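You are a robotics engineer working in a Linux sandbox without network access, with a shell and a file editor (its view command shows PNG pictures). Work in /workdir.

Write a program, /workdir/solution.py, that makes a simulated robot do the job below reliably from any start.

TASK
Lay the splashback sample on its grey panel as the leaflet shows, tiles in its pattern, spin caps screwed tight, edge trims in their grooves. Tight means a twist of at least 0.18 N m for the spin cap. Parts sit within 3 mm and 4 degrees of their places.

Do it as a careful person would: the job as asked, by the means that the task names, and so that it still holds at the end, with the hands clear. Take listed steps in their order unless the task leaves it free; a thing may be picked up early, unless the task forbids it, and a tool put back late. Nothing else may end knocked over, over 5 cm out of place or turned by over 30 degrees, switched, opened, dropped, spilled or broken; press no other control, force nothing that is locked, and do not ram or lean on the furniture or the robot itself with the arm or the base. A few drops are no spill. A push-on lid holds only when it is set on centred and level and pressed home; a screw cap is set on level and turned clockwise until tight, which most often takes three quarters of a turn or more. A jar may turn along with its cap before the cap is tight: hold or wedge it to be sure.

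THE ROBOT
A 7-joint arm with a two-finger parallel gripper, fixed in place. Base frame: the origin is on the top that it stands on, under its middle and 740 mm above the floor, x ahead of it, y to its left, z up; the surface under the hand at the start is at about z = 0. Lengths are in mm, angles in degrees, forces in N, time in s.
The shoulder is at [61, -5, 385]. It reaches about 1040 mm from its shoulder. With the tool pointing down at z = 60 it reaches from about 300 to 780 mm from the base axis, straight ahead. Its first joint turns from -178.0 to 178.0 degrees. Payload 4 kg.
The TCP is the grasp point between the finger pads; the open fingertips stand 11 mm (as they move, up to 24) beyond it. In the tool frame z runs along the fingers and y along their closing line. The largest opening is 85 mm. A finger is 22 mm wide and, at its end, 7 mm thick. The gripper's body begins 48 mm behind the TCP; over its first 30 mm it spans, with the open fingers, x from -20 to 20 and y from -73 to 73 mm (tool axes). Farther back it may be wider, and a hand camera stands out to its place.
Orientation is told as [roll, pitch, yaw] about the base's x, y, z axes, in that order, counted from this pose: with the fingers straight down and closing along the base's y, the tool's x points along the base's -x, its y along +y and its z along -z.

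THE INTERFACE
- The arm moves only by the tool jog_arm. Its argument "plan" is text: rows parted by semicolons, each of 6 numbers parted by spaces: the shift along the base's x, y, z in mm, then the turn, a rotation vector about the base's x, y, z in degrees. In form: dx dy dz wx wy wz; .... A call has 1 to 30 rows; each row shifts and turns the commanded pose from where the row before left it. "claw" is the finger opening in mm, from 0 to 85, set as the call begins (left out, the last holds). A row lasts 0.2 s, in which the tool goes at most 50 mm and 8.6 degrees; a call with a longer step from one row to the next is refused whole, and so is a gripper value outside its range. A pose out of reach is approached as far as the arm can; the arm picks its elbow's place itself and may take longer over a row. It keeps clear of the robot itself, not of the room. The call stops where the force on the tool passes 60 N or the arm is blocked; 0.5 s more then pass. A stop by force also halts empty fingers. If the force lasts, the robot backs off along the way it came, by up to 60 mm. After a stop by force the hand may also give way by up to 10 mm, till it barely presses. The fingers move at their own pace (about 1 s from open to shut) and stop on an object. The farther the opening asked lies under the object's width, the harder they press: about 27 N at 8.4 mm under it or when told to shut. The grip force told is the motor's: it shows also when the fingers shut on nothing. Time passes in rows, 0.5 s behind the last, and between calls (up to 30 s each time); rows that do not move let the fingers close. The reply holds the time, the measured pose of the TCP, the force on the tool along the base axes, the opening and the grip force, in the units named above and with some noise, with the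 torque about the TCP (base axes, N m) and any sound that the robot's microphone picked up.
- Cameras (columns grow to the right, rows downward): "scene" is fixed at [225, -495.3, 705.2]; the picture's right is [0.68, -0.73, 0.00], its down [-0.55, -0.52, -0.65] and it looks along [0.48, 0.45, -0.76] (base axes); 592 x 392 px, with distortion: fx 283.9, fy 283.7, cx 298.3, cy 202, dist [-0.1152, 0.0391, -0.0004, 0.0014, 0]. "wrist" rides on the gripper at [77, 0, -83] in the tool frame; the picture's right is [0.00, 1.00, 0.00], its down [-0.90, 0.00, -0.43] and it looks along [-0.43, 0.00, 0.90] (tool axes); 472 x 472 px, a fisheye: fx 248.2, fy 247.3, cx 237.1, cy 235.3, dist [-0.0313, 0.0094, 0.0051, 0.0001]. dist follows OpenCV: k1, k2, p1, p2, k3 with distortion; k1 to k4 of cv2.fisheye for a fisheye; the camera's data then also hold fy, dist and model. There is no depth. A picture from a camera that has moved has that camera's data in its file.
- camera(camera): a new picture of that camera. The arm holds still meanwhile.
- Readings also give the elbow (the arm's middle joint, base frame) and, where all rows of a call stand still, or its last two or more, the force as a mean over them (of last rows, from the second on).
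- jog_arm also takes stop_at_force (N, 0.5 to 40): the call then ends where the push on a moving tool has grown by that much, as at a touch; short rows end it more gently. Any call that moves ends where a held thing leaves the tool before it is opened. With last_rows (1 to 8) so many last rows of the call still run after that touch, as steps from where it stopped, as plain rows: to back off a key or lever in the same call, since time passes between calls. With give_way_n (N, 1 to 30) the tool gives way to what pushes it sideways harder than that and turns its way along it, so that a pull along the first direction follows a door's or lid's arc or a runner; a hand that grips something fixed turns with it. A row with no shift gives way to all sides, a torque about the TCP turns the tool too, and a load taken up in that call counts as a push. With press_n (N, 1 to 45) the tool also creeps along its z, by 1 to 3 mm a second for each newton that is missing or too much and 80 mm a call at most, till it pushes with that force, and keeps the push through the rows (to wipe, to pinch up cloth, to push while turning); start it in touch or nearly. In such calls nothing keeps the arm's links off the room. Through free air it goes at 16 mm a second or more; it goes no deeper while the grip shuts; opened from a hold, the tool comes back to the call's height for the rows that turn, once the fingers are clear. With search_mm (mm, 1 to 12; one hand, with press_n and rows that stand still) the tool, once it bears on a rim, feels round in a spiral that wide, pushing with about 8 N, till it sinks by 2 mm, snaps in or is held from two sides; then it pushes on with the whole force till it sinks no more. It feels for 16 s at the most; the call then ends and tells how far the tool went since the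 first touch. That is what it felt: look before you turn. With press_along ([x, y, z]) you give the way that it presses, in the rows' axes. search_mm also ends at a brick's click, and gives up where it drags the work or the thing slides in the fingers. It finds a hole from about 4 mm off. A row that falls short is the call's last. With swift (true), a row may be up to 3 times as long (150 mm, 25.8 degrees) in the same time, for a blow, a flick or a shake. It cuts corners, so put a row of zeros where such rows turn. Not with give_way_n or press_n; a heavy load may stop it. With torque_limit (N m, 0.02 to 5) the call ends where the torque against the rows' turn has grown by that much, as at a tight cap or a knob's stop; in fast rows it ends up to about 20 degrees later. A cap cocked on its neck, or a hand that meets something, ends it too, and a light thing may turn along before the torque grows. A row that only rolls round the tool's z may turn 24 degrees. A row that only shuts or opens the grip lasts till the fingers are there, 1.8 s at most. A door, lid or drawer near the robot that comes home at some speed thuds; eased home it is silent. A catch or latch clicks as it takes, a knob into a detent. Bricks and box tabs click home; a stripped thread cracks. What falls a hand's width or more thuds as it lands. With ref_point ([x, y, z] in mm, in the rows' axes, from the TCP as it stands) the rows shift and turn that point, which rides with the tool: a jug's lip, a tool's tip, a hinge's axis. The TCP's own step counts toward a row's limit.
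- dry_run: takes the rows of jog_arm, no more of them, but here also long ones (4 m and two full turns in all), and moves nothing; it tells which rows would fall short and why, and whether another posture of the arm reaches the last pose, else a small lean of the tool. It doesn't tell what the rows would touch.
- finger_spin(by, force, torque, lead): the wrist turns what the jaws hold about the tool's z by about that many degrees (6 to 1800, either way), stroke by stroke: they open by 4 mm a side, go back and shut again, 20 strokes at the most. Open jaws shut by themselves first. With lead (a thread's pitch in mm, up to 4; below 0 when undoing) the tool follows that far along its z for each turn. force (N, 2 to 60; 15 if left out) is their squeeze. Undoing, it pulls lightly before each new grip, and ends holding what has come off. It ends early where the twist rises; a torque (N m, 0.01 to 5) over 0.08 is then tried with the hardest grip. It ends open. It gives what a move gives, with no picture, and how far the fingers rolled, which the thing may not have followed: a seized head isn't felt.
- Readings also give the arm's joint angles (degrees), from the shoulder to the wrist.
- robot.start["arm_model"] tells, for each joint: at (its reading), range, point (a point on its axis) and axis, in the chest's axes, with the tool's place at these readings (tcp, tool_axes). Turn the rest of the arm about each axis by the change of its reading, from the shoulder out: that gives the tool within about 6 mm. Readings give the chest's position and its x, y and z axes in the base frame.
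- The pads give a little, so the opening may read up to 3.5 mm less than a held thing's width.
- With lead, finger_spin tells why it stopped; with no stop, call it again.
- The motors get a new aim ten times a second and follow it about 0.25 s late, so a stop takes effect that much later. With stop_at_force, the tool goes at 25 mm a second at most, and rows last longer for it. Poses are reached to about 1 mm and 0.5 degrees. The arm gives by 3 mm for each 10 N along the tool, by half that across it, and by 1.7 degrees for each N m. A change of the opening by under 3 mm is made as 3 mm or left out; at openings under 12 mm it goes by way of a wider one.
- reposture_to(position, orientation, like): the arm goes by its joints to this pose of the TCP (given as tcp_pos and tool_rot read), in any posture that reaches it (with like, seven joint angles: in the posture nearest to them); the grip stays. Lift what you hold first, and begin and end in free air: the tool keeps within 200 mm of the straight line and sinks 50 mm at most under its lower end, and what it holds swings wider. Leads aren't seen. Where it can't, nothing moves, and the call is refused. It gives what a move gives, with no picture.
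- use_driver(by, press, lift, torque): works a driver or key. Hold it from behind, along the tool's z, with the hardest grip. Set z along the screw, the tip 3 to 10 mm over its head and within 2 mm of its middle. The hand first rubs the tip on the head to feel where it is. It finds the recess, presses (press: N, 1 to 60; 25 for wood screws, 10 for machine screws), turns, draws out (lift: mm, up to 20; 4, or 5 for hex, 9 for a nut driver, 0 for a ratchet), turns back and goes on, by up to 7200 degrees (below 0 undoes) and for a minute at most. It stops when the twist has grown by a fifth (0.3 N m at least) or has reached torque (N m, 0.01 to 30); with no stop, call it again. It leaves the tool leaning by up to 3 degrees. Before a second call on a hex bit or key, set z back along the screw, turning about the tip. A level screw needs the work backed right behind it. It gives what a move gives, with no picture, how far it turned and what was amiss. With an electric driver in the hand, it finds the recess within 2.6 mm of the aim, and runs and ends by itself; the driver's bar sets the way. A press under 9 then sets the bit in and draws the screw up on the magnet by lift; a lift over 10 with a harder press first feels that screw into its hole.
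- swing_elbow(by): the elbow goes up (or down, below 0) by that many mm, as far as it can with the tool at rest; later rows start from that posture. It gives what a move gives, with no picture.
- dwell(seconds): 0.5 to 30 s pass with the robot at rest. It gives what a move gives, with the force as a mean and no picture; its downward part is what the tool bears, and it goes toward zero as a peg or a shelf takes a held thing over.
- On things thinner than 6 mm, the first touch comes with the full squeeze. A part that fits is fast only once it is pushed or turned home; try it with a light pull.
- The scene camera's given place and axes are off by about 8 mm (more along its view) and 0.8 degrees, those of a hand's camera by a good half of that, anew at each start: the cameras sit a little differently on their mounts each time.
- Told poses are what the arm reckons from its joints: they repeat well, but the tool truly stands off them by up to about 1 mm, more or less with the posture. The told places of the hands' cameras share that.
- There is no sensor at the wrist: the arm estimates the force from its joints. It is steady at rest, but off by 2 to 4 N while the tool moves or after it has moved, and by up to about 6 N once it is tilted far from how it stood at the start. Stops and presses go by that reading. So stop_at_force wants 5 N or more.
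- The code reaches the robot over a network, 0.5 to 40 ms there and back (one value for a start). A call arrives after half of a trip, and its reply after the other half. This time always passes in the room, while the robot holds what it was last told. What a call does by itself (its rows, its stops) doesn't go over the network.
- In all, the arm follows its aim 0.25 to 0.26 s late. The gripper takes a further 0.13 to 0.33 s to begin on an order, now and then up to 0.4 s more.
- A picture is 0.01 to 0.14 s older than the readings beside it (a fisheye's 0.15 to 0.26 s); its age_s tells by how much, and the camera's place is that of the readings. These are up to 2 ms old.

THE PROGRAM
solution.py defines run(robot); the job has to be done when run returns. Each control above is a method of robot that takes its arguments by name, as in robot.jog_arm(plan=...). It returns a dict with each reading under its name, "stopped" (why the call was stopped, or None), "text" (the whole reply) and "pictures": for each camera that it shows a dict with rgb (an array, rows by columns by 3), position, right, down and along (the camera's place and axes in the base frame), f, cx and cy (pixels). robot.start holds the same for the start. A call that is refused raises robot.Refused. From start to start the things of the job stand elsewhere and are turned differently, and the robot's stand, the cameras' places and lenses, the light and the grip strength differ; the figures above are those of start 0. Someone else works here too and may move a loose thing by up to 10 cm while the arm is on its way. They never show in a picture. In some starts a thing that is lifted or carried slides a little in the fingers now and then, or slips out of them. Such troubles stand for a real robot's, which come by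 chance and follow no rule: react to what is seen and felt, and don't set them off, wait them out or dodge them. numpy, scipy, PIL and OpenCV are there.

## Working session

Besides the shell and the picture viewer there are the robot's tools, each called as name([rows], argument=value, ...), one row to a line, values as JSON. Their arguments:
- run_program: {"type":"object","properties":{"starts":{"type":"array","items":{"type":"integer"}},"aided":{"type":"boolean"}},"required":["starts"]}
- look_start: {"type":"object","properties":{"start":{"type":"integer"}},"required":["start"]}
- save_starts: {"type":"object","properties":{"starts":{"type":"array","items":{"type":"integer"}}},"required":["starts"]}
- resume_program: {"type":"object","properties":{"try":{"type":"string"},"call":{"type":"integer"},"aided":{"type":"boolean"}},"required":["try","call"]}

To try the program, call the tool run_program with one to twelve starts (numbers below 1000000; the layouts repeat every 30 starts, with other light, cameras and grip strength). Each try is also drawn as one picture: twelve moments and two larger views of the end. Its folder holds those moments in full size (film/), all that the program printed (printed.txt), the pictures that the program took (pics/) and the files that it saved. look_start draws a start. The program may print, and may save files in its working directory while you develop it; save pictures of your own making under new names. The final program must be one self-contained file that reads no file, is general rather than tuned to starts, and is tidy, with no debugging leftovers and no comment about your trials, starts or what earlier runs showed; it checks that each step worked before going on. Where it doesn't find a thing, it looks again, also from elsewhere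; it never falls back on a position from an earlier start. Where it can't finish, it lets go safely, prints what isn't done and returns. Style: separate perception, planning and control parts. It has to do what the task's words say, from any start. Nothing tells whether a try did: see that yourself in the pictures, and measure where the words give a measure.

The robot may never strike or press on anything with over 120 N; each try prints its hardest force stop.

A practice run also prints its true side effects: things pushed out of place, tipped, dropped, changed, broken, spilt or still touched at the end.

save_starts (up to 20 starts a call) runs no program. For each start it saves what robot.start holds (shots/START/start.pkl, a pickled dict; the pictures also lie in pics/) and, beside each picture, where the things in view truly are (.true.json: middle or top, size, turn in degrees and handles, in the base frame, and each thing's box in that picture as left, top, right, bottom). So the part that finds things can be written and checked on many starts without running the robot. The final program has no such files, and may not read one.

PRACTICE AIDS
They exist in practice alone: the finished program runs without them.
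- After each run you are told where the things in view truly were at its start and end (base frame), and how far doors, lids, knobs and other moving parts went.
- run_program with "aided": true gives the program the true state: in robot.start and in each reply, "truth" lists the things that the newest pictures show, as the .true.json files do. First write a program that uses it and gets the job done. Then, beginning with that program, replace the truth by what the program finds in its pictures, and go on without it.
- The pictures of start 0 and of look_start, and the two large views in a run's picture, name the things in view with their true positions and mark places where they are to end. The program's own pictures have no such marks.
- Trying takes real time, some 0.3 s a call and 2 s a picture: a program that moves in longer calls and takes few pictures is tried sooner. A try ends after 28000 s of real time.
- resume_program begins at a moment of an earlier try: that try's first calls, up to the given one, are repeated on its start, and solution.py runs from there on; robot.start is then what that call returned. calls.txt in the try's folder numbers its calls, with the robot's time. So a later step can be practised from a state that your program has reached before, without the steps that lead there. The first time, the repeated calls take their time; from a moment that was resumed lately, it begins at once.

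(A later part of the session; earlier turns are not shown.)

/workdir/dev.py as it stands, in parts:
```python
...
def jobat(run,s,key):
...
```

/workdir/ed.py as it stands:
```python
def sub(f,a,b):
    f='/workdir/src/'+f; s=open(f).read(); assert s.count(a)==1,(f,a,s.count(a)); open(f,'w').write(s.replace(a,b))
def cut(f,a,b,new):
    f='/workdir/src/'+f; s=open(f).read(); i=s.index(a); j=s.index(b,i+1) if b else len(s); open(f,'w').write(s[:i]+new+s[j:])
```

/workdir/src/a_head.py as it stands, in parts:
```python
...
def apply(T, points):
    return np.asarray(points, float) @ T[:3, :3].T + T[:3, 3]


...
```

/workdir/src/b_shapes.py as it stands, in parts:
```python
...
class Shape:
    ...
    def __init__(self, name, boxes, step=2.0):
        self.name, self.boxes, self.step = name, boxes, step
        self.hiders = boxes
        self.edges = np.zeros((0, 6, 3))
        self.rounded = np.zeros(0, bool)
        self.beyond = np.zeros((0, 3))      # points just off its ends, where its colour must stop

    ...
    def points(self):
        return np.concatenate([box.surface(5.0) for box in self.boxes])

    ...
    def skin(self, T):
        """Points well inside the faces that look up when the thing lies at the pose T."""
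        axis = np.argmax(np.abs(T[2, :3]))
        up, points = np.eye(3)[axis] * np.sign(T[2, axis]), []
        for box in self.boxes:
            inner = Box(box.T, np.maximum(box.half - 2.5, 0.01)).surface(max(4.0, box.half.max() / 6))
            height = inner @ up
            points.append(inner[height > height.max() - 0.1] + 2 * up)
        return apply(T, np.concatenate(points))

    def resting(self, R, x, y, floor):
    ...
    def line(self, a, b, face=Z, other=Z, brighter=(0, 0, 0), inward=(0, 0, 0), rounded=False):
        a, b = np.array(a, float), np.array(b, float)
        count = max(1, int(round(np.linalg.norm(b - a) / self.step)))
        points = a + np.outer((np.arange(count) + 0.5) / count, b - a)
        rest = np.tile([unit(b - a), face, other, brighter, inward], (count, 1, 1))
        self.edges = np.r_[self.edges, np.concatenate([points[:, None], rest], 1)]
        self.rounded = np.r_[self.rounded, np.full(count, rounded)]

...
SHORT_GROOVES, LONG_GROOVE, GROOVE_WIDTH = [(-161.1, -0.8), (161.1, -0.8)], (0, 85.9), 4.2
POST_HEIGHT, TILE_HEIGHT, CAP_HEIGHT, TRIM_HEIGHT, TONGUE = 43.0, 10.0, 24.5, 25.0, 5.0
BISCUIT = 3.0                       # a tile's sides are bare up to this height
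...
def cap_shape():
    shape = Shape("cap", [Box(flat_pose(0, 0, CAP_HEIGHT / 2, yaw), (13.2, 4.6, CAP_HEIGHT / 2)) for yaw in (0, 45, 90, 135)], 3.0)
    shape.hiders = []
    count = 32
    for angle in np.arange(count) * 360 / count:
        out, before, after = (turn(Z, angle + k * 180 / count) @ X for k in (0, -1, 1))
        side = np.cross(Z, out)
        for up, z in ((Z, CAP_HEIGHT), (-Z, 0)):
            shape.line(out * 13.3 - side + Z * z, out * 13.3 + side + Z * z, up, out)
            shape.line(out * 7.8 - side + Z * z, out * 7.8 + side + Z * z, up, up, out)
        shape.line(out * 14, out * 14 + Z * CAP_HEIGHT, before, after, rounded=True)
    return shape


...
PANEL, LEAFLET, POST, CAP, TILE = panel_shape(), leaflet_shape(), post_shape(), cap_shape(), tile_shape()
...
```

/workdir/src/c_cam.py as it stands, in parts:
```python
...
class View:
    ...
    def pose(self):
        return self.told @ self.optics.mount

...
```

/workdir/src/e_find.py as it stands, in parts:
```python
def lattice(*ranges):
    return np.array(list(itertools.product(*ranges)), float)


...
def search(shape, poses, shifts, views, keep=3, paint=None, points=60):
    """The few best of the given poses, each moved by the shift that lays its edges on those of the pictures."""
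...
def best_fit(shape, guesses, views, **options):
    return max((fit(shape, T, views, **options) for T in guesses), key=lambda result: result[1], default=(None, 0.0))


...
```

View /workdir/v/a.png

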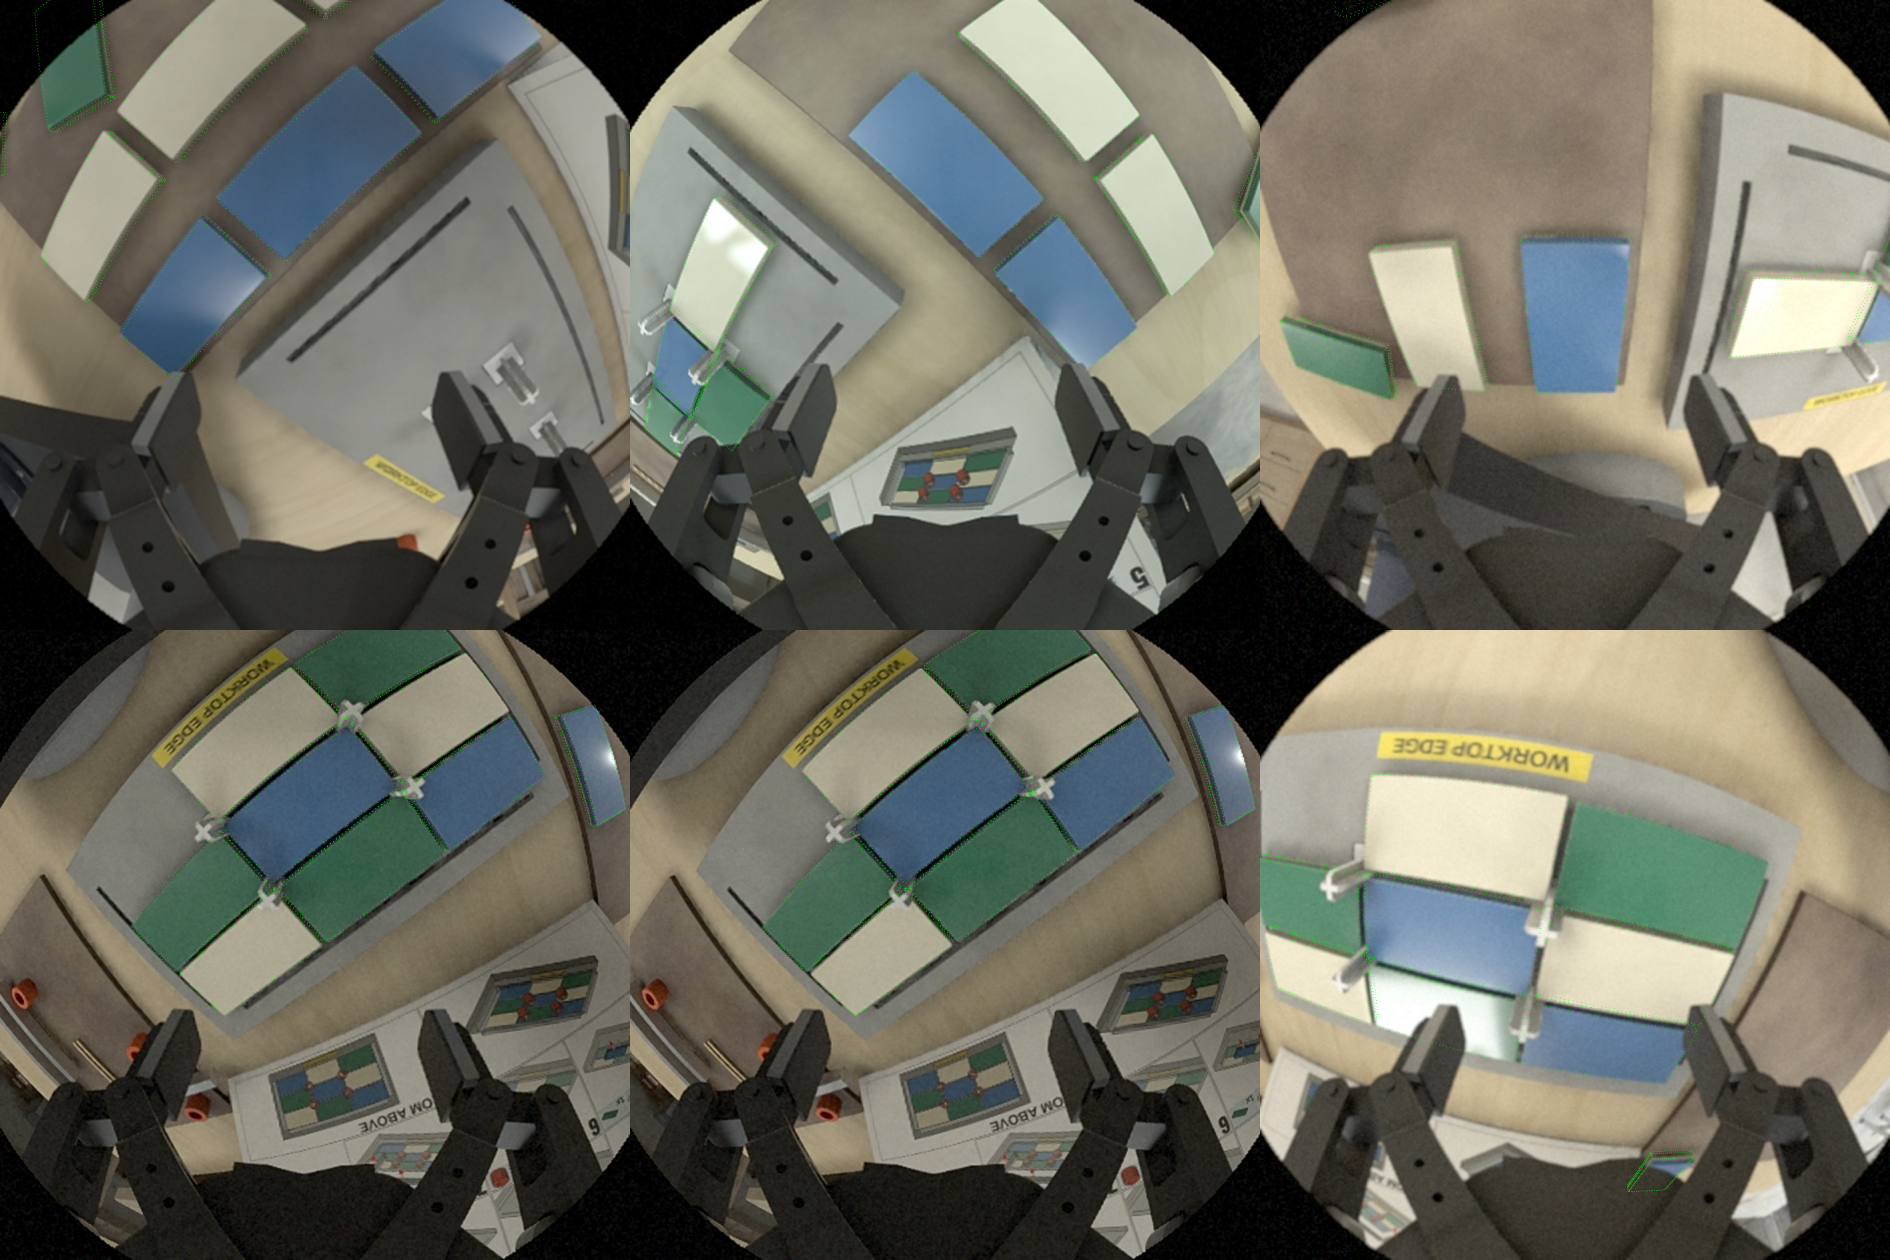

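```bash
cd /workdir && python3 - <<'EOF'
from ed import *
sub('b_shapes.py','''        return apply(T, np.concatenate(points))
''','''        points = np.concatenate(points)
        return apply(T, points[np.hypot(*points[:, :2].T) >= self.bore])
''')
sub('b_shapes.py','''        self.hiders = boxes
''','''        self.hiders, self.bore = boxes, 0.0
''')
sub('b_shapes.py','''    shape.hiders = []
''','''    shape.hiders, shape.bore = [], 9.0
''')
EOF
rm v/a.png; time python3 t3.py
```

```text
5 [2, 2, 3, 2, 2]
old 0.4369834720340068
0.4530947448974961
[25.7 13.6  1.5 13.8  8.4 13.2] 0.6536391054694742
[24.8 13.6  1.5 13.8  8.4 13.5] 0.7150167669465333
[24.8 13.6  1.5 13.8  8.4 13.5] 0.7150167669465333
[24.8 13.6  1.5 13.8  8.4 13.5] 0.7150167669465333
real	0m3.554s
user	0m3.227s
sys	0m0.560s
```

View /workdir/v/a.png

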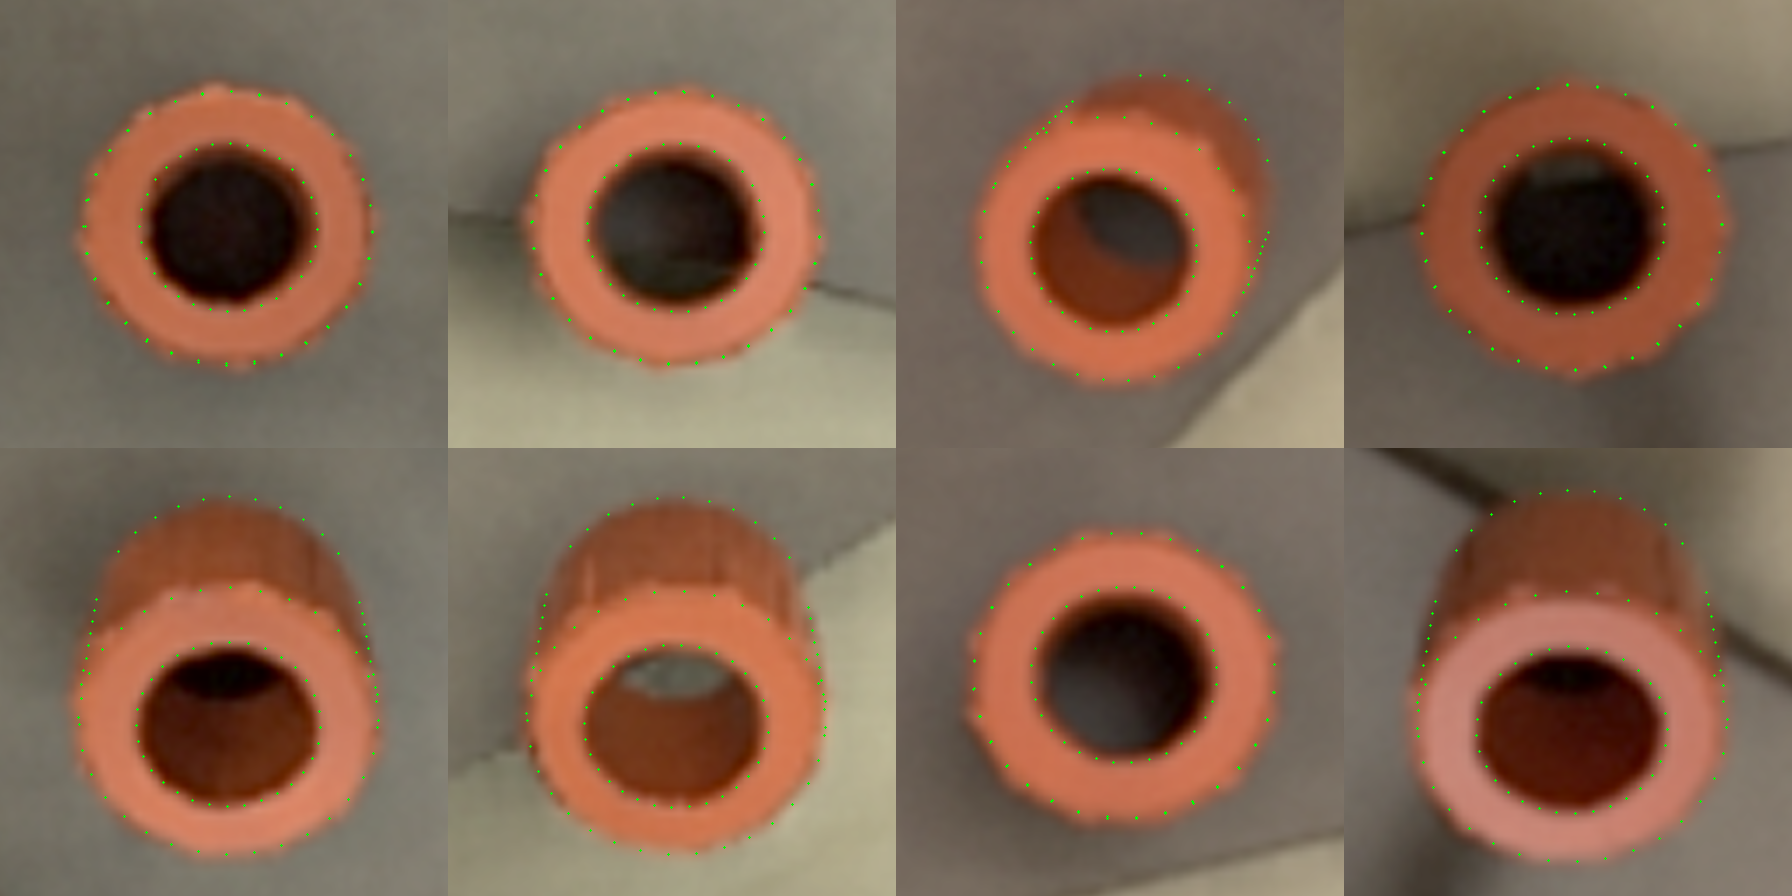

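```bash
cd /workdir && python3 - <<'EOF'
from ed import *
sub('b_shapes.py','43.0, 10.0, 24.5, 25.0, 5.0','43.0, 10.0, 24.8, 25.0, 5.0')
sub('b_shapes.py','''            shape.line(out * 13.3 - side + Z * z, out * 13.3 + side + Z * z, up, out)
            shape.line(out * 7.8 - side + Z * z, out * 7.8 + side + Z * z, up, up, out)
        shape.line(out * 14, out * 14 + Z * CAP_HEIGHT, before, after, rounded=True)
''','''            shape.line(out * 13.55 - side + Z * z, out * 13.55 + side + Z * z, up, out)
            shape.line(out * 8.4 - side + Z * z, out * 8.4 + side + Z * z, up, up, out)
        shape.line(out * 13.8, out * 13.8 + Z * CAP_HEIGHT, before, after, rounded=True)
''')
EOF
cat > t4.py <<'EOF'
from dev import *
for s in (6,27):
    job=None; job=jobat('014',s,'far left cap'); L=job.log; out=[]
    for i,l in enumerate(L):
        if 'cap' in l['tag'] and 33<l['state']['finger_gap']<50 and l['state']['grip_force']<5:
            sl=[x for x in job.slots if x.name==l['tag']][0]; seat=pose((job.room.panel@sl.local)[:3,3]); view=job.view(i)
            guesses = search(CAP, [seat], lattice((-1.5, 0, 1.5), (-1.5, 0, 1.5), np.arange(-2, sl.entry + 3)), [view], 1, "red")
            T, score = best_fit(CAP, guesses, [view], free=np.eye(6)[:3], stiffness=np.array([1, 1, 0.02]))
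            out.append('%.1f(%.2f)'%(T[2,3]-seat[2,3],score))
    print(' '.join(out))
EOF
python3 t4.py
```

```text
11.9(0.41) 8.8(0.41) 6.7(0.48) 8.3(0.49) 4.0(0.45) 4.8(0.52) 1.3(0.51) 1.1(0.49) 0.8(0.47) 11.2(0.39) 7.7(0.44) 7.7(0.44) 6.8(0.43) 5.9(0.44) 6.2(0.43) 2.9(0.42) 1.3(0.47) 1.4(0.45) 12.2(0.47) 10.8(0.46) 10.8(0.44) 10.2(0.40) 8.3(0.39) 4.3(0.48) 1.0(0.46) 1.0(0.45) 11.0(0.41) 9.2(0.39) 10.0(0.38) 6.3(0.45) 3.4(0.48) 1.3(0.51) -0.9(0.44)
13.5(0.41) 8.0(0.40) 4.8(0.47) 1.8(0.45) 1.8(0.41) 0.9(0.39) 1.8(0.42) 1.9(0.42)
```

```bash
cd /workdir && ls && wc -l src/*.py
```

```text
_r.py
dev.py
e1.py
e2.py
e3.py
e4.py
e5.py
ed.py
explib.py
m0.pkl
mk.sh
mkr.py
pics
runs
shots
solution.py
src
start0
t1.py
t2.py
t3.py
t4.py
t5.py
t6.py
td.py
ti.py
tp.py
tr.sh
tt.py
util.py
v
    90 src/a_head.py
   259 src/b_shapes.py
   104 src/c_cam.py
    87 src/d_fit.py
   136 src/e_find.py
   316 src/f_room.py
    69 src/k_kin.py
    79 src/l_route.py
   140 src/m_grasp.py
   187 src/n_plan.py
   121 src/p_arm.py
   392 src/r_job.py
    63 src/x_exp.py
     9 src/z_run.py
  2052 total
```

```bash
cd /workdir && cat src/r_job.py
```

```text
# ========================================================================= the job

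SURVEY = ((-300, -290), (-430, -130), (-290, -60), (0, -290), (260, -330), (410, -280), (300, -140), (440, -50), (300, 10))
FARTHER = ((-430, -300), (-330, 60), (-120, -150), (120, -150), (130, -320), (540, -170), (300, -440), (-330, -440), (420, 100), (-480, 30))
THREAD, CAP_WIDTH, TWIST = 3.0, 27.3, 0.26      # the cap's pitch and width, and the torque in N m at which its last stroke ends
PATIENCE = 16                                   # steps for one place


class Job:
    def __init__(self, robot):
        self.room = Room()
        router = Router(Kinematics(robot.start), self.room)
        self.planner, self.arm = Planner(router), Arm(robot, router)
        self.slots, self.taken_from = [], None

    # ---- getting to know the bench

    def find_work(self):
        """Find the panel and the leaflet, and read the pattern."""
        arm, room = self.arm, self.room
        arm.follow([shifted(arm.aim, Z * max(0, 340 - arm.aim[2, 3]))], claw=85.0)
        for bearing in (0, 40, -40, 80, -80):
            panel, score = find_panel([arm.look_at(turn(Z, bearing) @ X * 370, 430)])
            if score < SURE:
                continue
            views = []
            for x, y in ((-70, 70), (90, 70), (100, 140), (-20, 0)):
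                views.append(arm.look_at(apply(panel, (x, y, -PANEL_TOP)), 400))
                panel, score = calibrate(views, panel)
                if score < SURE:
                    break
                leaflet, score = find_leaflet(views, panel)
                pattern = read_pattern(views, leaflet)
                if len(views) > 1 and score > SURE and pattern:
                    room.panel, room.leaflet, room.unexplored, self.slots = panel, leaflet, 64.0, slots_for(pattern)
                    return
        raise Trouble("the panel and the leaflet were not found")

    def calibrate(self):
        arm, room = self.arm, self.room
        stations = ((60, 0, 0), (40, -20, -45), (0, 20, -90), (-40, -20, -135), (-60, 0, 180))
        views = [arm.look_at(apply(room.panel, (x, y, 0)), 165, [yaw_of(room.panel) + yaw]) for x, y, yaw in stations]
        room.panel, score = calibrate(views, room.panel)
        arm.optics.grey = chroma(shade(views, apply(room.panel, lattice(range(-140, 141, 10), range(-70, 71, 10), [0]))))
        trace("calibrate", score, difference(np.eye(4), arm.optics.mount), room.panel[:3, 3], yaw_of(room.panel))

    def survey(self):
        arm, room = self.arm, self.room
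        heading = yaw_of(room.leaflet)
        views = [arm.look_at(apply(room.leaflet, (x, y, 0)), 270, [heading, heading + 180]) for x, y in SURVEY]
        room.trays = [(shape, find_tray(shape, views, room.leaflet, side)[0]) for shape, side in ((TILE_TRAY, -1), (PARTS_TRAY, 1))]
        review(views, room)
        room.unexplored = 0.0
        trace("survey", {k: room.missing(k) for k in KIT if room.missing(k)})

    def look_around(self, point, height=210.0):
        """Two pictures of the point, from different sides."""
        first = self.arm.look_at(point + Z * 10, height)
        side = unit(np.cross(Z, point)) * 45
        return [first, self.arm.look_at(point + side * np.sign(side @ (point - first.pose[:3, 3]) + 1e-6), height - 30, [yaw_of(first.tool) + d for d in (90, 270)])]

    def inspect(self):
        """Look at the sample: find the panel if it has been moved, and take note of the parts that are no longer in their places."""
        room = self.room
        views = [self.arm.look_at(apply(room.panel, (x, 0, 0)), 215) for x in (-70, 70, 0)]
        panel, score = track_panel(views, room)
        if score < SURE:
            panel, score = refind_panel(views, room)
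            if score < SURE:
                raise Trouble("the panel is not in sight")
        room.move_panel(shifted(panel, Z * (PANEL_TOP - panel[2, 3])))
        for part in [part for part in room.parts if part.slot and part.kind != "cap"]:
            if not track(part, views, room):
                trace("GONE", part.slot.name)
                room.parts.remove(part)
            elif not part.slot.holds(part.T, room.panel, 1.4):
                trace("OUT", part.slot.name, part.slot.offset(part.T, room.panel))
                part.slot = None
        review(views, room)

    def find(self, kind):
        """Make sure that a loose part of the kind is known, looking farther and farther from where the hand is."""
        room, here = self.room, self.arm.tool[:3, 3] * (1, 1, 0)
        stations = sorted(apply(room.leaflet, [(x, y, 0) for x, y in SURVEY + FARTHER]), key=lambda point: np.linalg.norm(point - here))
        for point in stations:
            if room.missing(kind) <= 0 or room.loose(kind):
                return
            review(self.look_around(point, 250), room)

    # ---- taking and putting down

    def pick(self, plan):
        """Take the part, after a close look at it; returns the plan as it stands after that look."""
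        arm, room, planner, part = self.arm, self.room, self.planner, plan.part
        arm.grip(85)
        views = [] if part.shape.stands_tall(part.T) else [arm.look_at(part.middle, 180, [yaw_of(plan.pick.tool) + 180 + d for d in (45, -45)])]
        for _ in range(3):
            arm.travel([plan.pick.posture])
            views.append(arm.look())
            before = part.T
            if not (track(part, views[-1:], room) and track(part, views, room)):
                room.parts.remove(part)
                raise Trouble(f"the {part.shape.name} is no longer where it was")
            trace("pick", part.kind, part.middle, tilt_of(part.T), part.score, difference(before, part.T), true_near(part.middle, part.kind.split()[-1]))
            same = planner.transfers(part, planner.picks(part, part.T, arm.joints, [plan.grasp]), plan.goal)
            plan = next(iter(same or planner.transfers(part, planner.picks(part, part.T, arm.joints), plan.goal)), None)
            if not plan:
                raise Trouble(f"the {part.shape.name} cannot be taken as planned")
            if np.abs(plan.pick.posture - arm.joints).max() < 12:
                break
        part.tried.append(plan.grasp)
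        arm.grip(plan.pick.opening)
        arm.move(shifted(plan.pick.tool, plan.pick.way))
        arm.feel(-plan.pick.way, 9.0, 5.0)
        if apart(arm.tool, plan.pick.tool)[0] > 3.5:
            raise Trouble(f"the fingers met something on their way to the {part.shape.name}")
        arm.grip(0)
        if abs(arm.gap - plan.grasp.width) > 2.5:
            raise Trouble(f"the fingers did not shut on the {part.shape.name}")
        room.parts.remove(part)
        arm.part, arm.grasp, self.taken_from, part.tried = part, plan.grasp, part.T, []
        arm.move(shifted(arm.aim, Z * 12), shifted(arm.aim, plan.pick.way + Z * 5), step=8.0)
        return plan

    def sight(self):
        """Look at the held part; returns the picture and whether the part has moved in the fingers."""
        arm, view = self.arm, self.arm.look()
        H, score = in_hand(arm.part, arm.grasp.H, view)
        distance, angle = apart(inverse(H), inverse(arm.grasp.H))
        trace("sight", score, difference(inverse(arm.grasp.H), inverse(H)))
        if score > 0.7 * SURE:
            arm.grasp = arm.grasp._replace(H=H)
        arm.part.T = view.tool @ inverse(arm.grasp.H)
        return view, score > 0.7 * SURE and (distance > 5 or angle > 4)

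    def carry(self, goal):
        """Bring the held part to the start of its way down to the goal; returns that transfer and a picture from there."""
        arm = self.arm
        self.sight()
        for _ in range(3):
            here = Stop(arm.tool, None, arm.joints, arm.gap)
            plans = self.planner.transfers(arm.part, [(0, arm.grasp, here)], goal, 3)
            if not plans:
                break
            arm.travel(plan.place.posture for plan in plans)
            view, moved = self.sight()
            if not moved:
                return min(plans, key=lambda plan: np.abs(plan.place.posture - arm.joints).max()), view
        raise Trouble(f"the {arm.part.shape.name} cannot be put down as it is held")

    def release(self, stop):
        """Let go of the held part where it is and draw back; returns the part."""
        arm, part = self.arm, self.arm.part
        part.T = arm.tool @ inverse(arm.grasp.H)
        self.room.parts.append(part)
        arm.let_go(stop.opening)
        arm.move(shifted(arm.aim, stop.way), step=8.0)
        arm.grip(85)
        return part

    def put_down(self, goal):
        """Set the held part on a free place."""
        arm = self.arm
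        plan, _ = self.carry(goal)
        tool = plan.target @ arm.grasp.H
        arm.move(shifted(tool, Z * 20))
        self.sight()
        arm.home_in(shifted(plan.target @ arm.grasp.H, Z * 6))
        arm.feel(-Z * 9, 6.0, 2.0)
        part = self.release(plan.place)
        part.T = shifted(plan.target, (part.T - plan.target)[:3, 3] * (1, 1, 0))
        trace("put down", part.kind, part.middle, true_near(part.middle))

    # ---- fitting parts into the sample

    def aim_at(self, slot, view):
        """The panel's pose as the picture shows it. Part and panel are measured in one picture, so that the camera's errors cancel."""
        panel, score = track_panel([view], self.room, [box.grown(1.5) for box in self.arm.part.boxes()])
        trace("panel", score, difference(self.room.panel, panel))
        if score < 0.7 * SURE:
            raise Trouble("the panel is no longer where it was")
        self.room.move_panel(shifted(panel, Z * (PANEL_TOP - panel[2, 3])))
        return self.room.panel

    def insert(self, slot):
        """Fit the held part into its place, and let go of it."""
        arm, room = self.arm, self.room
        plan, view = self.carry(slot.goal(room.panel))
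        local = inverse(room.panel) @ plan.target
        self.aim_at(slot, view)
        for x, y, yaw in slot.tries:
            arm.move(shifted(room.panel @ slot.aside @ local @ arm.grasp.H, Z * (slot.entry + 9)))
            view, moved = self.sight()
            target = self.aim_at(slot, view) @ local
            trace("truth", true_near(arm.part.middle, slot.name.split()[-1]), arm.part.middle)
            seat = plan.goal.tools(target, arm.grasp)
            off = np.r_[room.panel[:2, :2] @ (x, y), slot.entry + 3, 0, 0, yaw]
            arm.home_in(nudged(target, off) @ arm.grasp.H)
            arm.feel(Z * (seat[2, 3] - arm.tool[2, 3] - (0 if slot.cell[1] else 2.5)))
            if slot.shape not in (TILE, CAP):
                arm.wiggle_in(3.0 if slot.shape is POST else 2.0)
            height = arm.tool[2, 3] - seat[2, 3]
            _, moved = self.sight()
            trace("inserted", height, moved, difference(arm.tool, seat))
            if -3 < height < slot.slack and not (moved and slot.shape is TILE):
                self.check(self.release(plan.place), slot)
                return
            arm.move(shifted(arm.aim, Z * (slot.entry + 9 - height)), step=6.0)
        raise Trouble(f"the {slot.name} does not go in")

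    def check(self, part, slot):
        """Look at a part that has just been let go of in the sample."""
        arm, room = self.arm, self.room
        if slot.kind != "cap":
            part.T = min(lookalikes(part.shape, room.panel @ slot.local), key=lambda T: apart(T, part.T)[1])
        views = [arm.look(), arm.look_at(part.middle + unit(np.cross(Z, arm.tool[:3, 0])) * 40, 150, [yaw_of(arm.tool) + d for d in (90, 270)])]
        panel, score = track_panel(views, room)
        if score > SURE:
            room.move_panel(shifted(panel, Z * (PANEL_TOP - panel[2, 3])))
        if not track(part, views, room):
            room.parts.remove(part)
            raise Trouble(f"the {slot.name} is not in its place")
        trace("RESULT", slot.name, part.score, slot.offset(part.T, room.panel), part.middle, true_near(part.middle, slot.name.split()[-1]))

    def nudge(self, part, slot):
        """Push a tile that stands out on an open side toward its posts; returns whether it did."""
        arm, room = self.arm, self.room
        place = room.panel @ slot.local
        for axis in np.flatnonzero(slot.cell):
            out, side = np.eye(3)[axis] * slot.cell[axis], np.eye(3)[1 - axis]
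            half = TILE.boxes[0].half
            offset = slot.offset(part.T, room.panel)
            corners = apply(nudged(np.eye(4), offset), [out * half + s * side * half for s in (-1, 1)]) @ out - half[axis]
            if corners.max() > (1.8 if axis == 1 and slot.cell[1] < 0 else 0.9):
                along = np.clip(corners[1] - corners[0], -1, 1) * 0.45 * half[1 - axis]
                direction, run_up = -place[:3, :3] @ out, corners.max() + 5
                stop = self.planner.push(part, apply(place, out * (half[axis] - 0.3) + side * along + Z * 2.5), direction, run_up, arm.joints)
                trace("nudge", axis, corners, stop and lean_of(stop.tool))
                if stop:
                    arm.grip(0)
                    arm.travel([stop.posture])
                    arm.move(shifted(stop.tool, Z * 20))
                    arm.home_in(stop.tool)
                    arm.feel(direction * run_up, 8.0, 1.5)
                    arm.move(stop.tool, shifted(stop.tool, stop.way), step=8.0)
                    arm.grip(85)
                    self.check(part, slot)
                    return True
        return False

    def cap_height(self, part, slot):
        """How high the cap stands above the tiles, by a picture; its pose is brought up to date."""
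        view, seat = self.arm.look(), pose(np.r_[part.T[:2, 3], PANEL_TOP + TILE_HEIGHT])
        guesses = search(CAP, [seat], lattice((-1.5, 0, 1.5), (-1.5, 0, 1.5), np.arange(-2, slot.entry + 3)), [view], 1, "red")
        T, score = best_fit(CAP, guesses, [view], free=np.eye(6)[:3], stiffness=np.array([1, 1, 0.02]))
        trace("cap", score, T[:3, 3] - seat[:3, 3])
        if score < 0.7 * SURE:
            raise Trouble("the cap is not on its post")
        part.T = T
        return T[2, 3] - seat[2, 3]

    def tighten(self, part, slot):
        """Turn the cap clockwise, stroke by stroke, till it is down on the tiles and resists."""
        arm = self.arm
        seat = pose(np.r_[part.T[:2, 3], PANEL_TOP + TILE_HEIGHT])
        stop, sweep = self.planner.strokes(seat, arm.joints)
        if not stop:
            raise Trouble("the cap is out of reach for turning")
        arm.grip(stop.opening + 8)
        arm.travel([stop.posture])
        arm.move(shifted(stop.tool, Z * 12))
        arm.home_in(stop.tool)
        start, height, stuck = arm.aim, self.cap_height(part, slot), 0
        centre = part.T[:3, 3] + (start - stop.tool)[:3, 3]
        start = shifted(start, (part.T - seat)[:3, 3] * (1, 1, 0))

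        def along(angle):
            return flat_pose(*(centre - Z * THREAD * angle / 360), -angle) @ inverse(pose(centre)) @ start

        arm.move(start)
        for stroke in range(1, 7 * 360 // sweep):
            arm.grip(0)
            if abs(arm.gap - CAP_WIDTH) > 2.5:
                raise Trouble("the fingers did not shut on the cap")
            resisted = arm.follow([along(a) for a in np.arange(4, sweep + 1, 4)], torque_limit=TWIST)
            turned = float(np.clip(-difference(start, arm.aim)[5], 0, sweep))
            trace("stroke", turned, arm.state["torque"])
            arm.grip(stop.opening)
            arm.move(*[along(a) for a in np.linspace(turned, 0, int(turned / 8) + 2)[1:]])
            if resisted or stroke * sweep % 360 == 0:
                before, height = height, self.cap_height(part, slot)
                stuck = stuck + 1 if before - height < 0.7 else 0
                if (resisted and height < 2) or stuck > 2:
                    break
        arm.grip(stop.opening + 8)
        arm.move(shifted(arm.aim, stop.way))
        if height > 2.5:
            raise Trouble("the cap does not go down")

    # ---- the job, step by step

    def advance(self, slot):
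        """Take one step toward filling the slot."""
        room, planner, near = self.room, self.planner, self.arm.joints
        for part in room.loose(slot.kind):
            if slot.within_reach(part.T, room.panel):
                if slot.kind == "cap":
                    self.tighten(part, slot)
                for _ in range(4 if slot.shape is TILE else 0):
                    if not self.nudge(part, slot):
                        break
                if slot.holds(part.T, room.panel):
                    part.slot = slot
                    return
        self.find(slot.kind)
        goal, plan = slot.goal(room.panel), None
        for part in filter(room.on_panel, room.loose()):
            away = planner.transfers(part, planner.picks(part, part.T, near), planner.parking(part, [resting_turn(part.T)]))
            plan = plan or (planner.next_transfer(part, goal, near) if part.kind == slot.kind else None) or next(iter(away), None)
        plan = plan or planner.choose(room.loose(slot.kind), goal, near)
        if not plan:
            raise Trouble(f"no {slot.shape.name} was found that can be taken")
        trace("plan", plan.cost, "slot" if plan.goal.slot else "park", lean_of(plan.pick.tool), lean_of(plan.place.tool), plan.grasp.width)
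        plan = self.pick(plan)
        if plan.goal.slot:
            self.insert(slot)
        else:
            self.put_down(plan.goal)

    def free_hand(self):
        """Put down what is held, or else open the fingers, and draw the hand up."""
        arm = self.arm
        if arm.part:
            arm.follow([shifted(arm.aim, Z * max(0, 85 - apply(arm.tool, arm.body)[:, 2].min()))], 10.0)
            self.sight()
            goal = self.planner.unloading(arm.part, arm.grasp, Stop(arm.tool, None, arm.joints, arm.gap))
            self.put_down(goal or Goal([(self.taken_from, 0)], PICK_RISE))
        arm.grip(min(85, arm.gap + 10))
        arm.follow([shifted(arm.aim, Z * max(0, 110 - arm.tool[2, 3]))], 10.0)
        arm.grip(85)

    def recover(self):
        """After some trouble: free the hand, and see how things now lie around it."""
        point = self.arm.tool[:3, 3] * (1, 1, 0)
        self.free_hand()
        review(self.look_around(point), self.room)
        if PANEL.boxes[0].moved(self.room.panel).distance(point) < 80:
            self.inspect()

    def open_slots(self):
        return [slot for slot in self.slots if not any(part.slot is slot for part in self.room.parts)]

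    def work(self):
        self.find_work()
        self.calibrate()
        self.survey()
        self.assemble()

    def assemble(self):
        steps, troubled, inspected = collections.Counter(), False, False
        while self.open_slots() or not inspected:
            slot = next(iter(self.open_slots()), None)
            steps[slot] += 1
            if steps[slot] > PATIENCE:
                raise Trouble("too many tries")
            mark(self, slot)
            try:
                if troubled:
                    troubled = False
                    self.recover()
                elif not slot or (slot.kind == "cap" and slot.name.startswith("far left") and steps[slot] == 1):
                    self.inspect()
                    inspected = not slot
                else:
                    self.advance(slot)
            except Trouble as trouble:
                print(f"{slot.name if slot else 'last look'}: {trouble}")
                trace("TROUBLE", trouble)
                troubled = True

    def finish(self):
        """Leave the hand empty and clear of the work, and tell what is not done."""
        for _ in range(3):
            try:
                self.free_hand()
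                break
            except Trouble as trouble:
                print(f"letting go: {trouble}")
        undone = [slot.name for slot in self.open_slots()] if self.slots else ["the whole sample"]
        print("Not done: " + ", ".join(undone) + "." if undone else "The sample is laid.")
```

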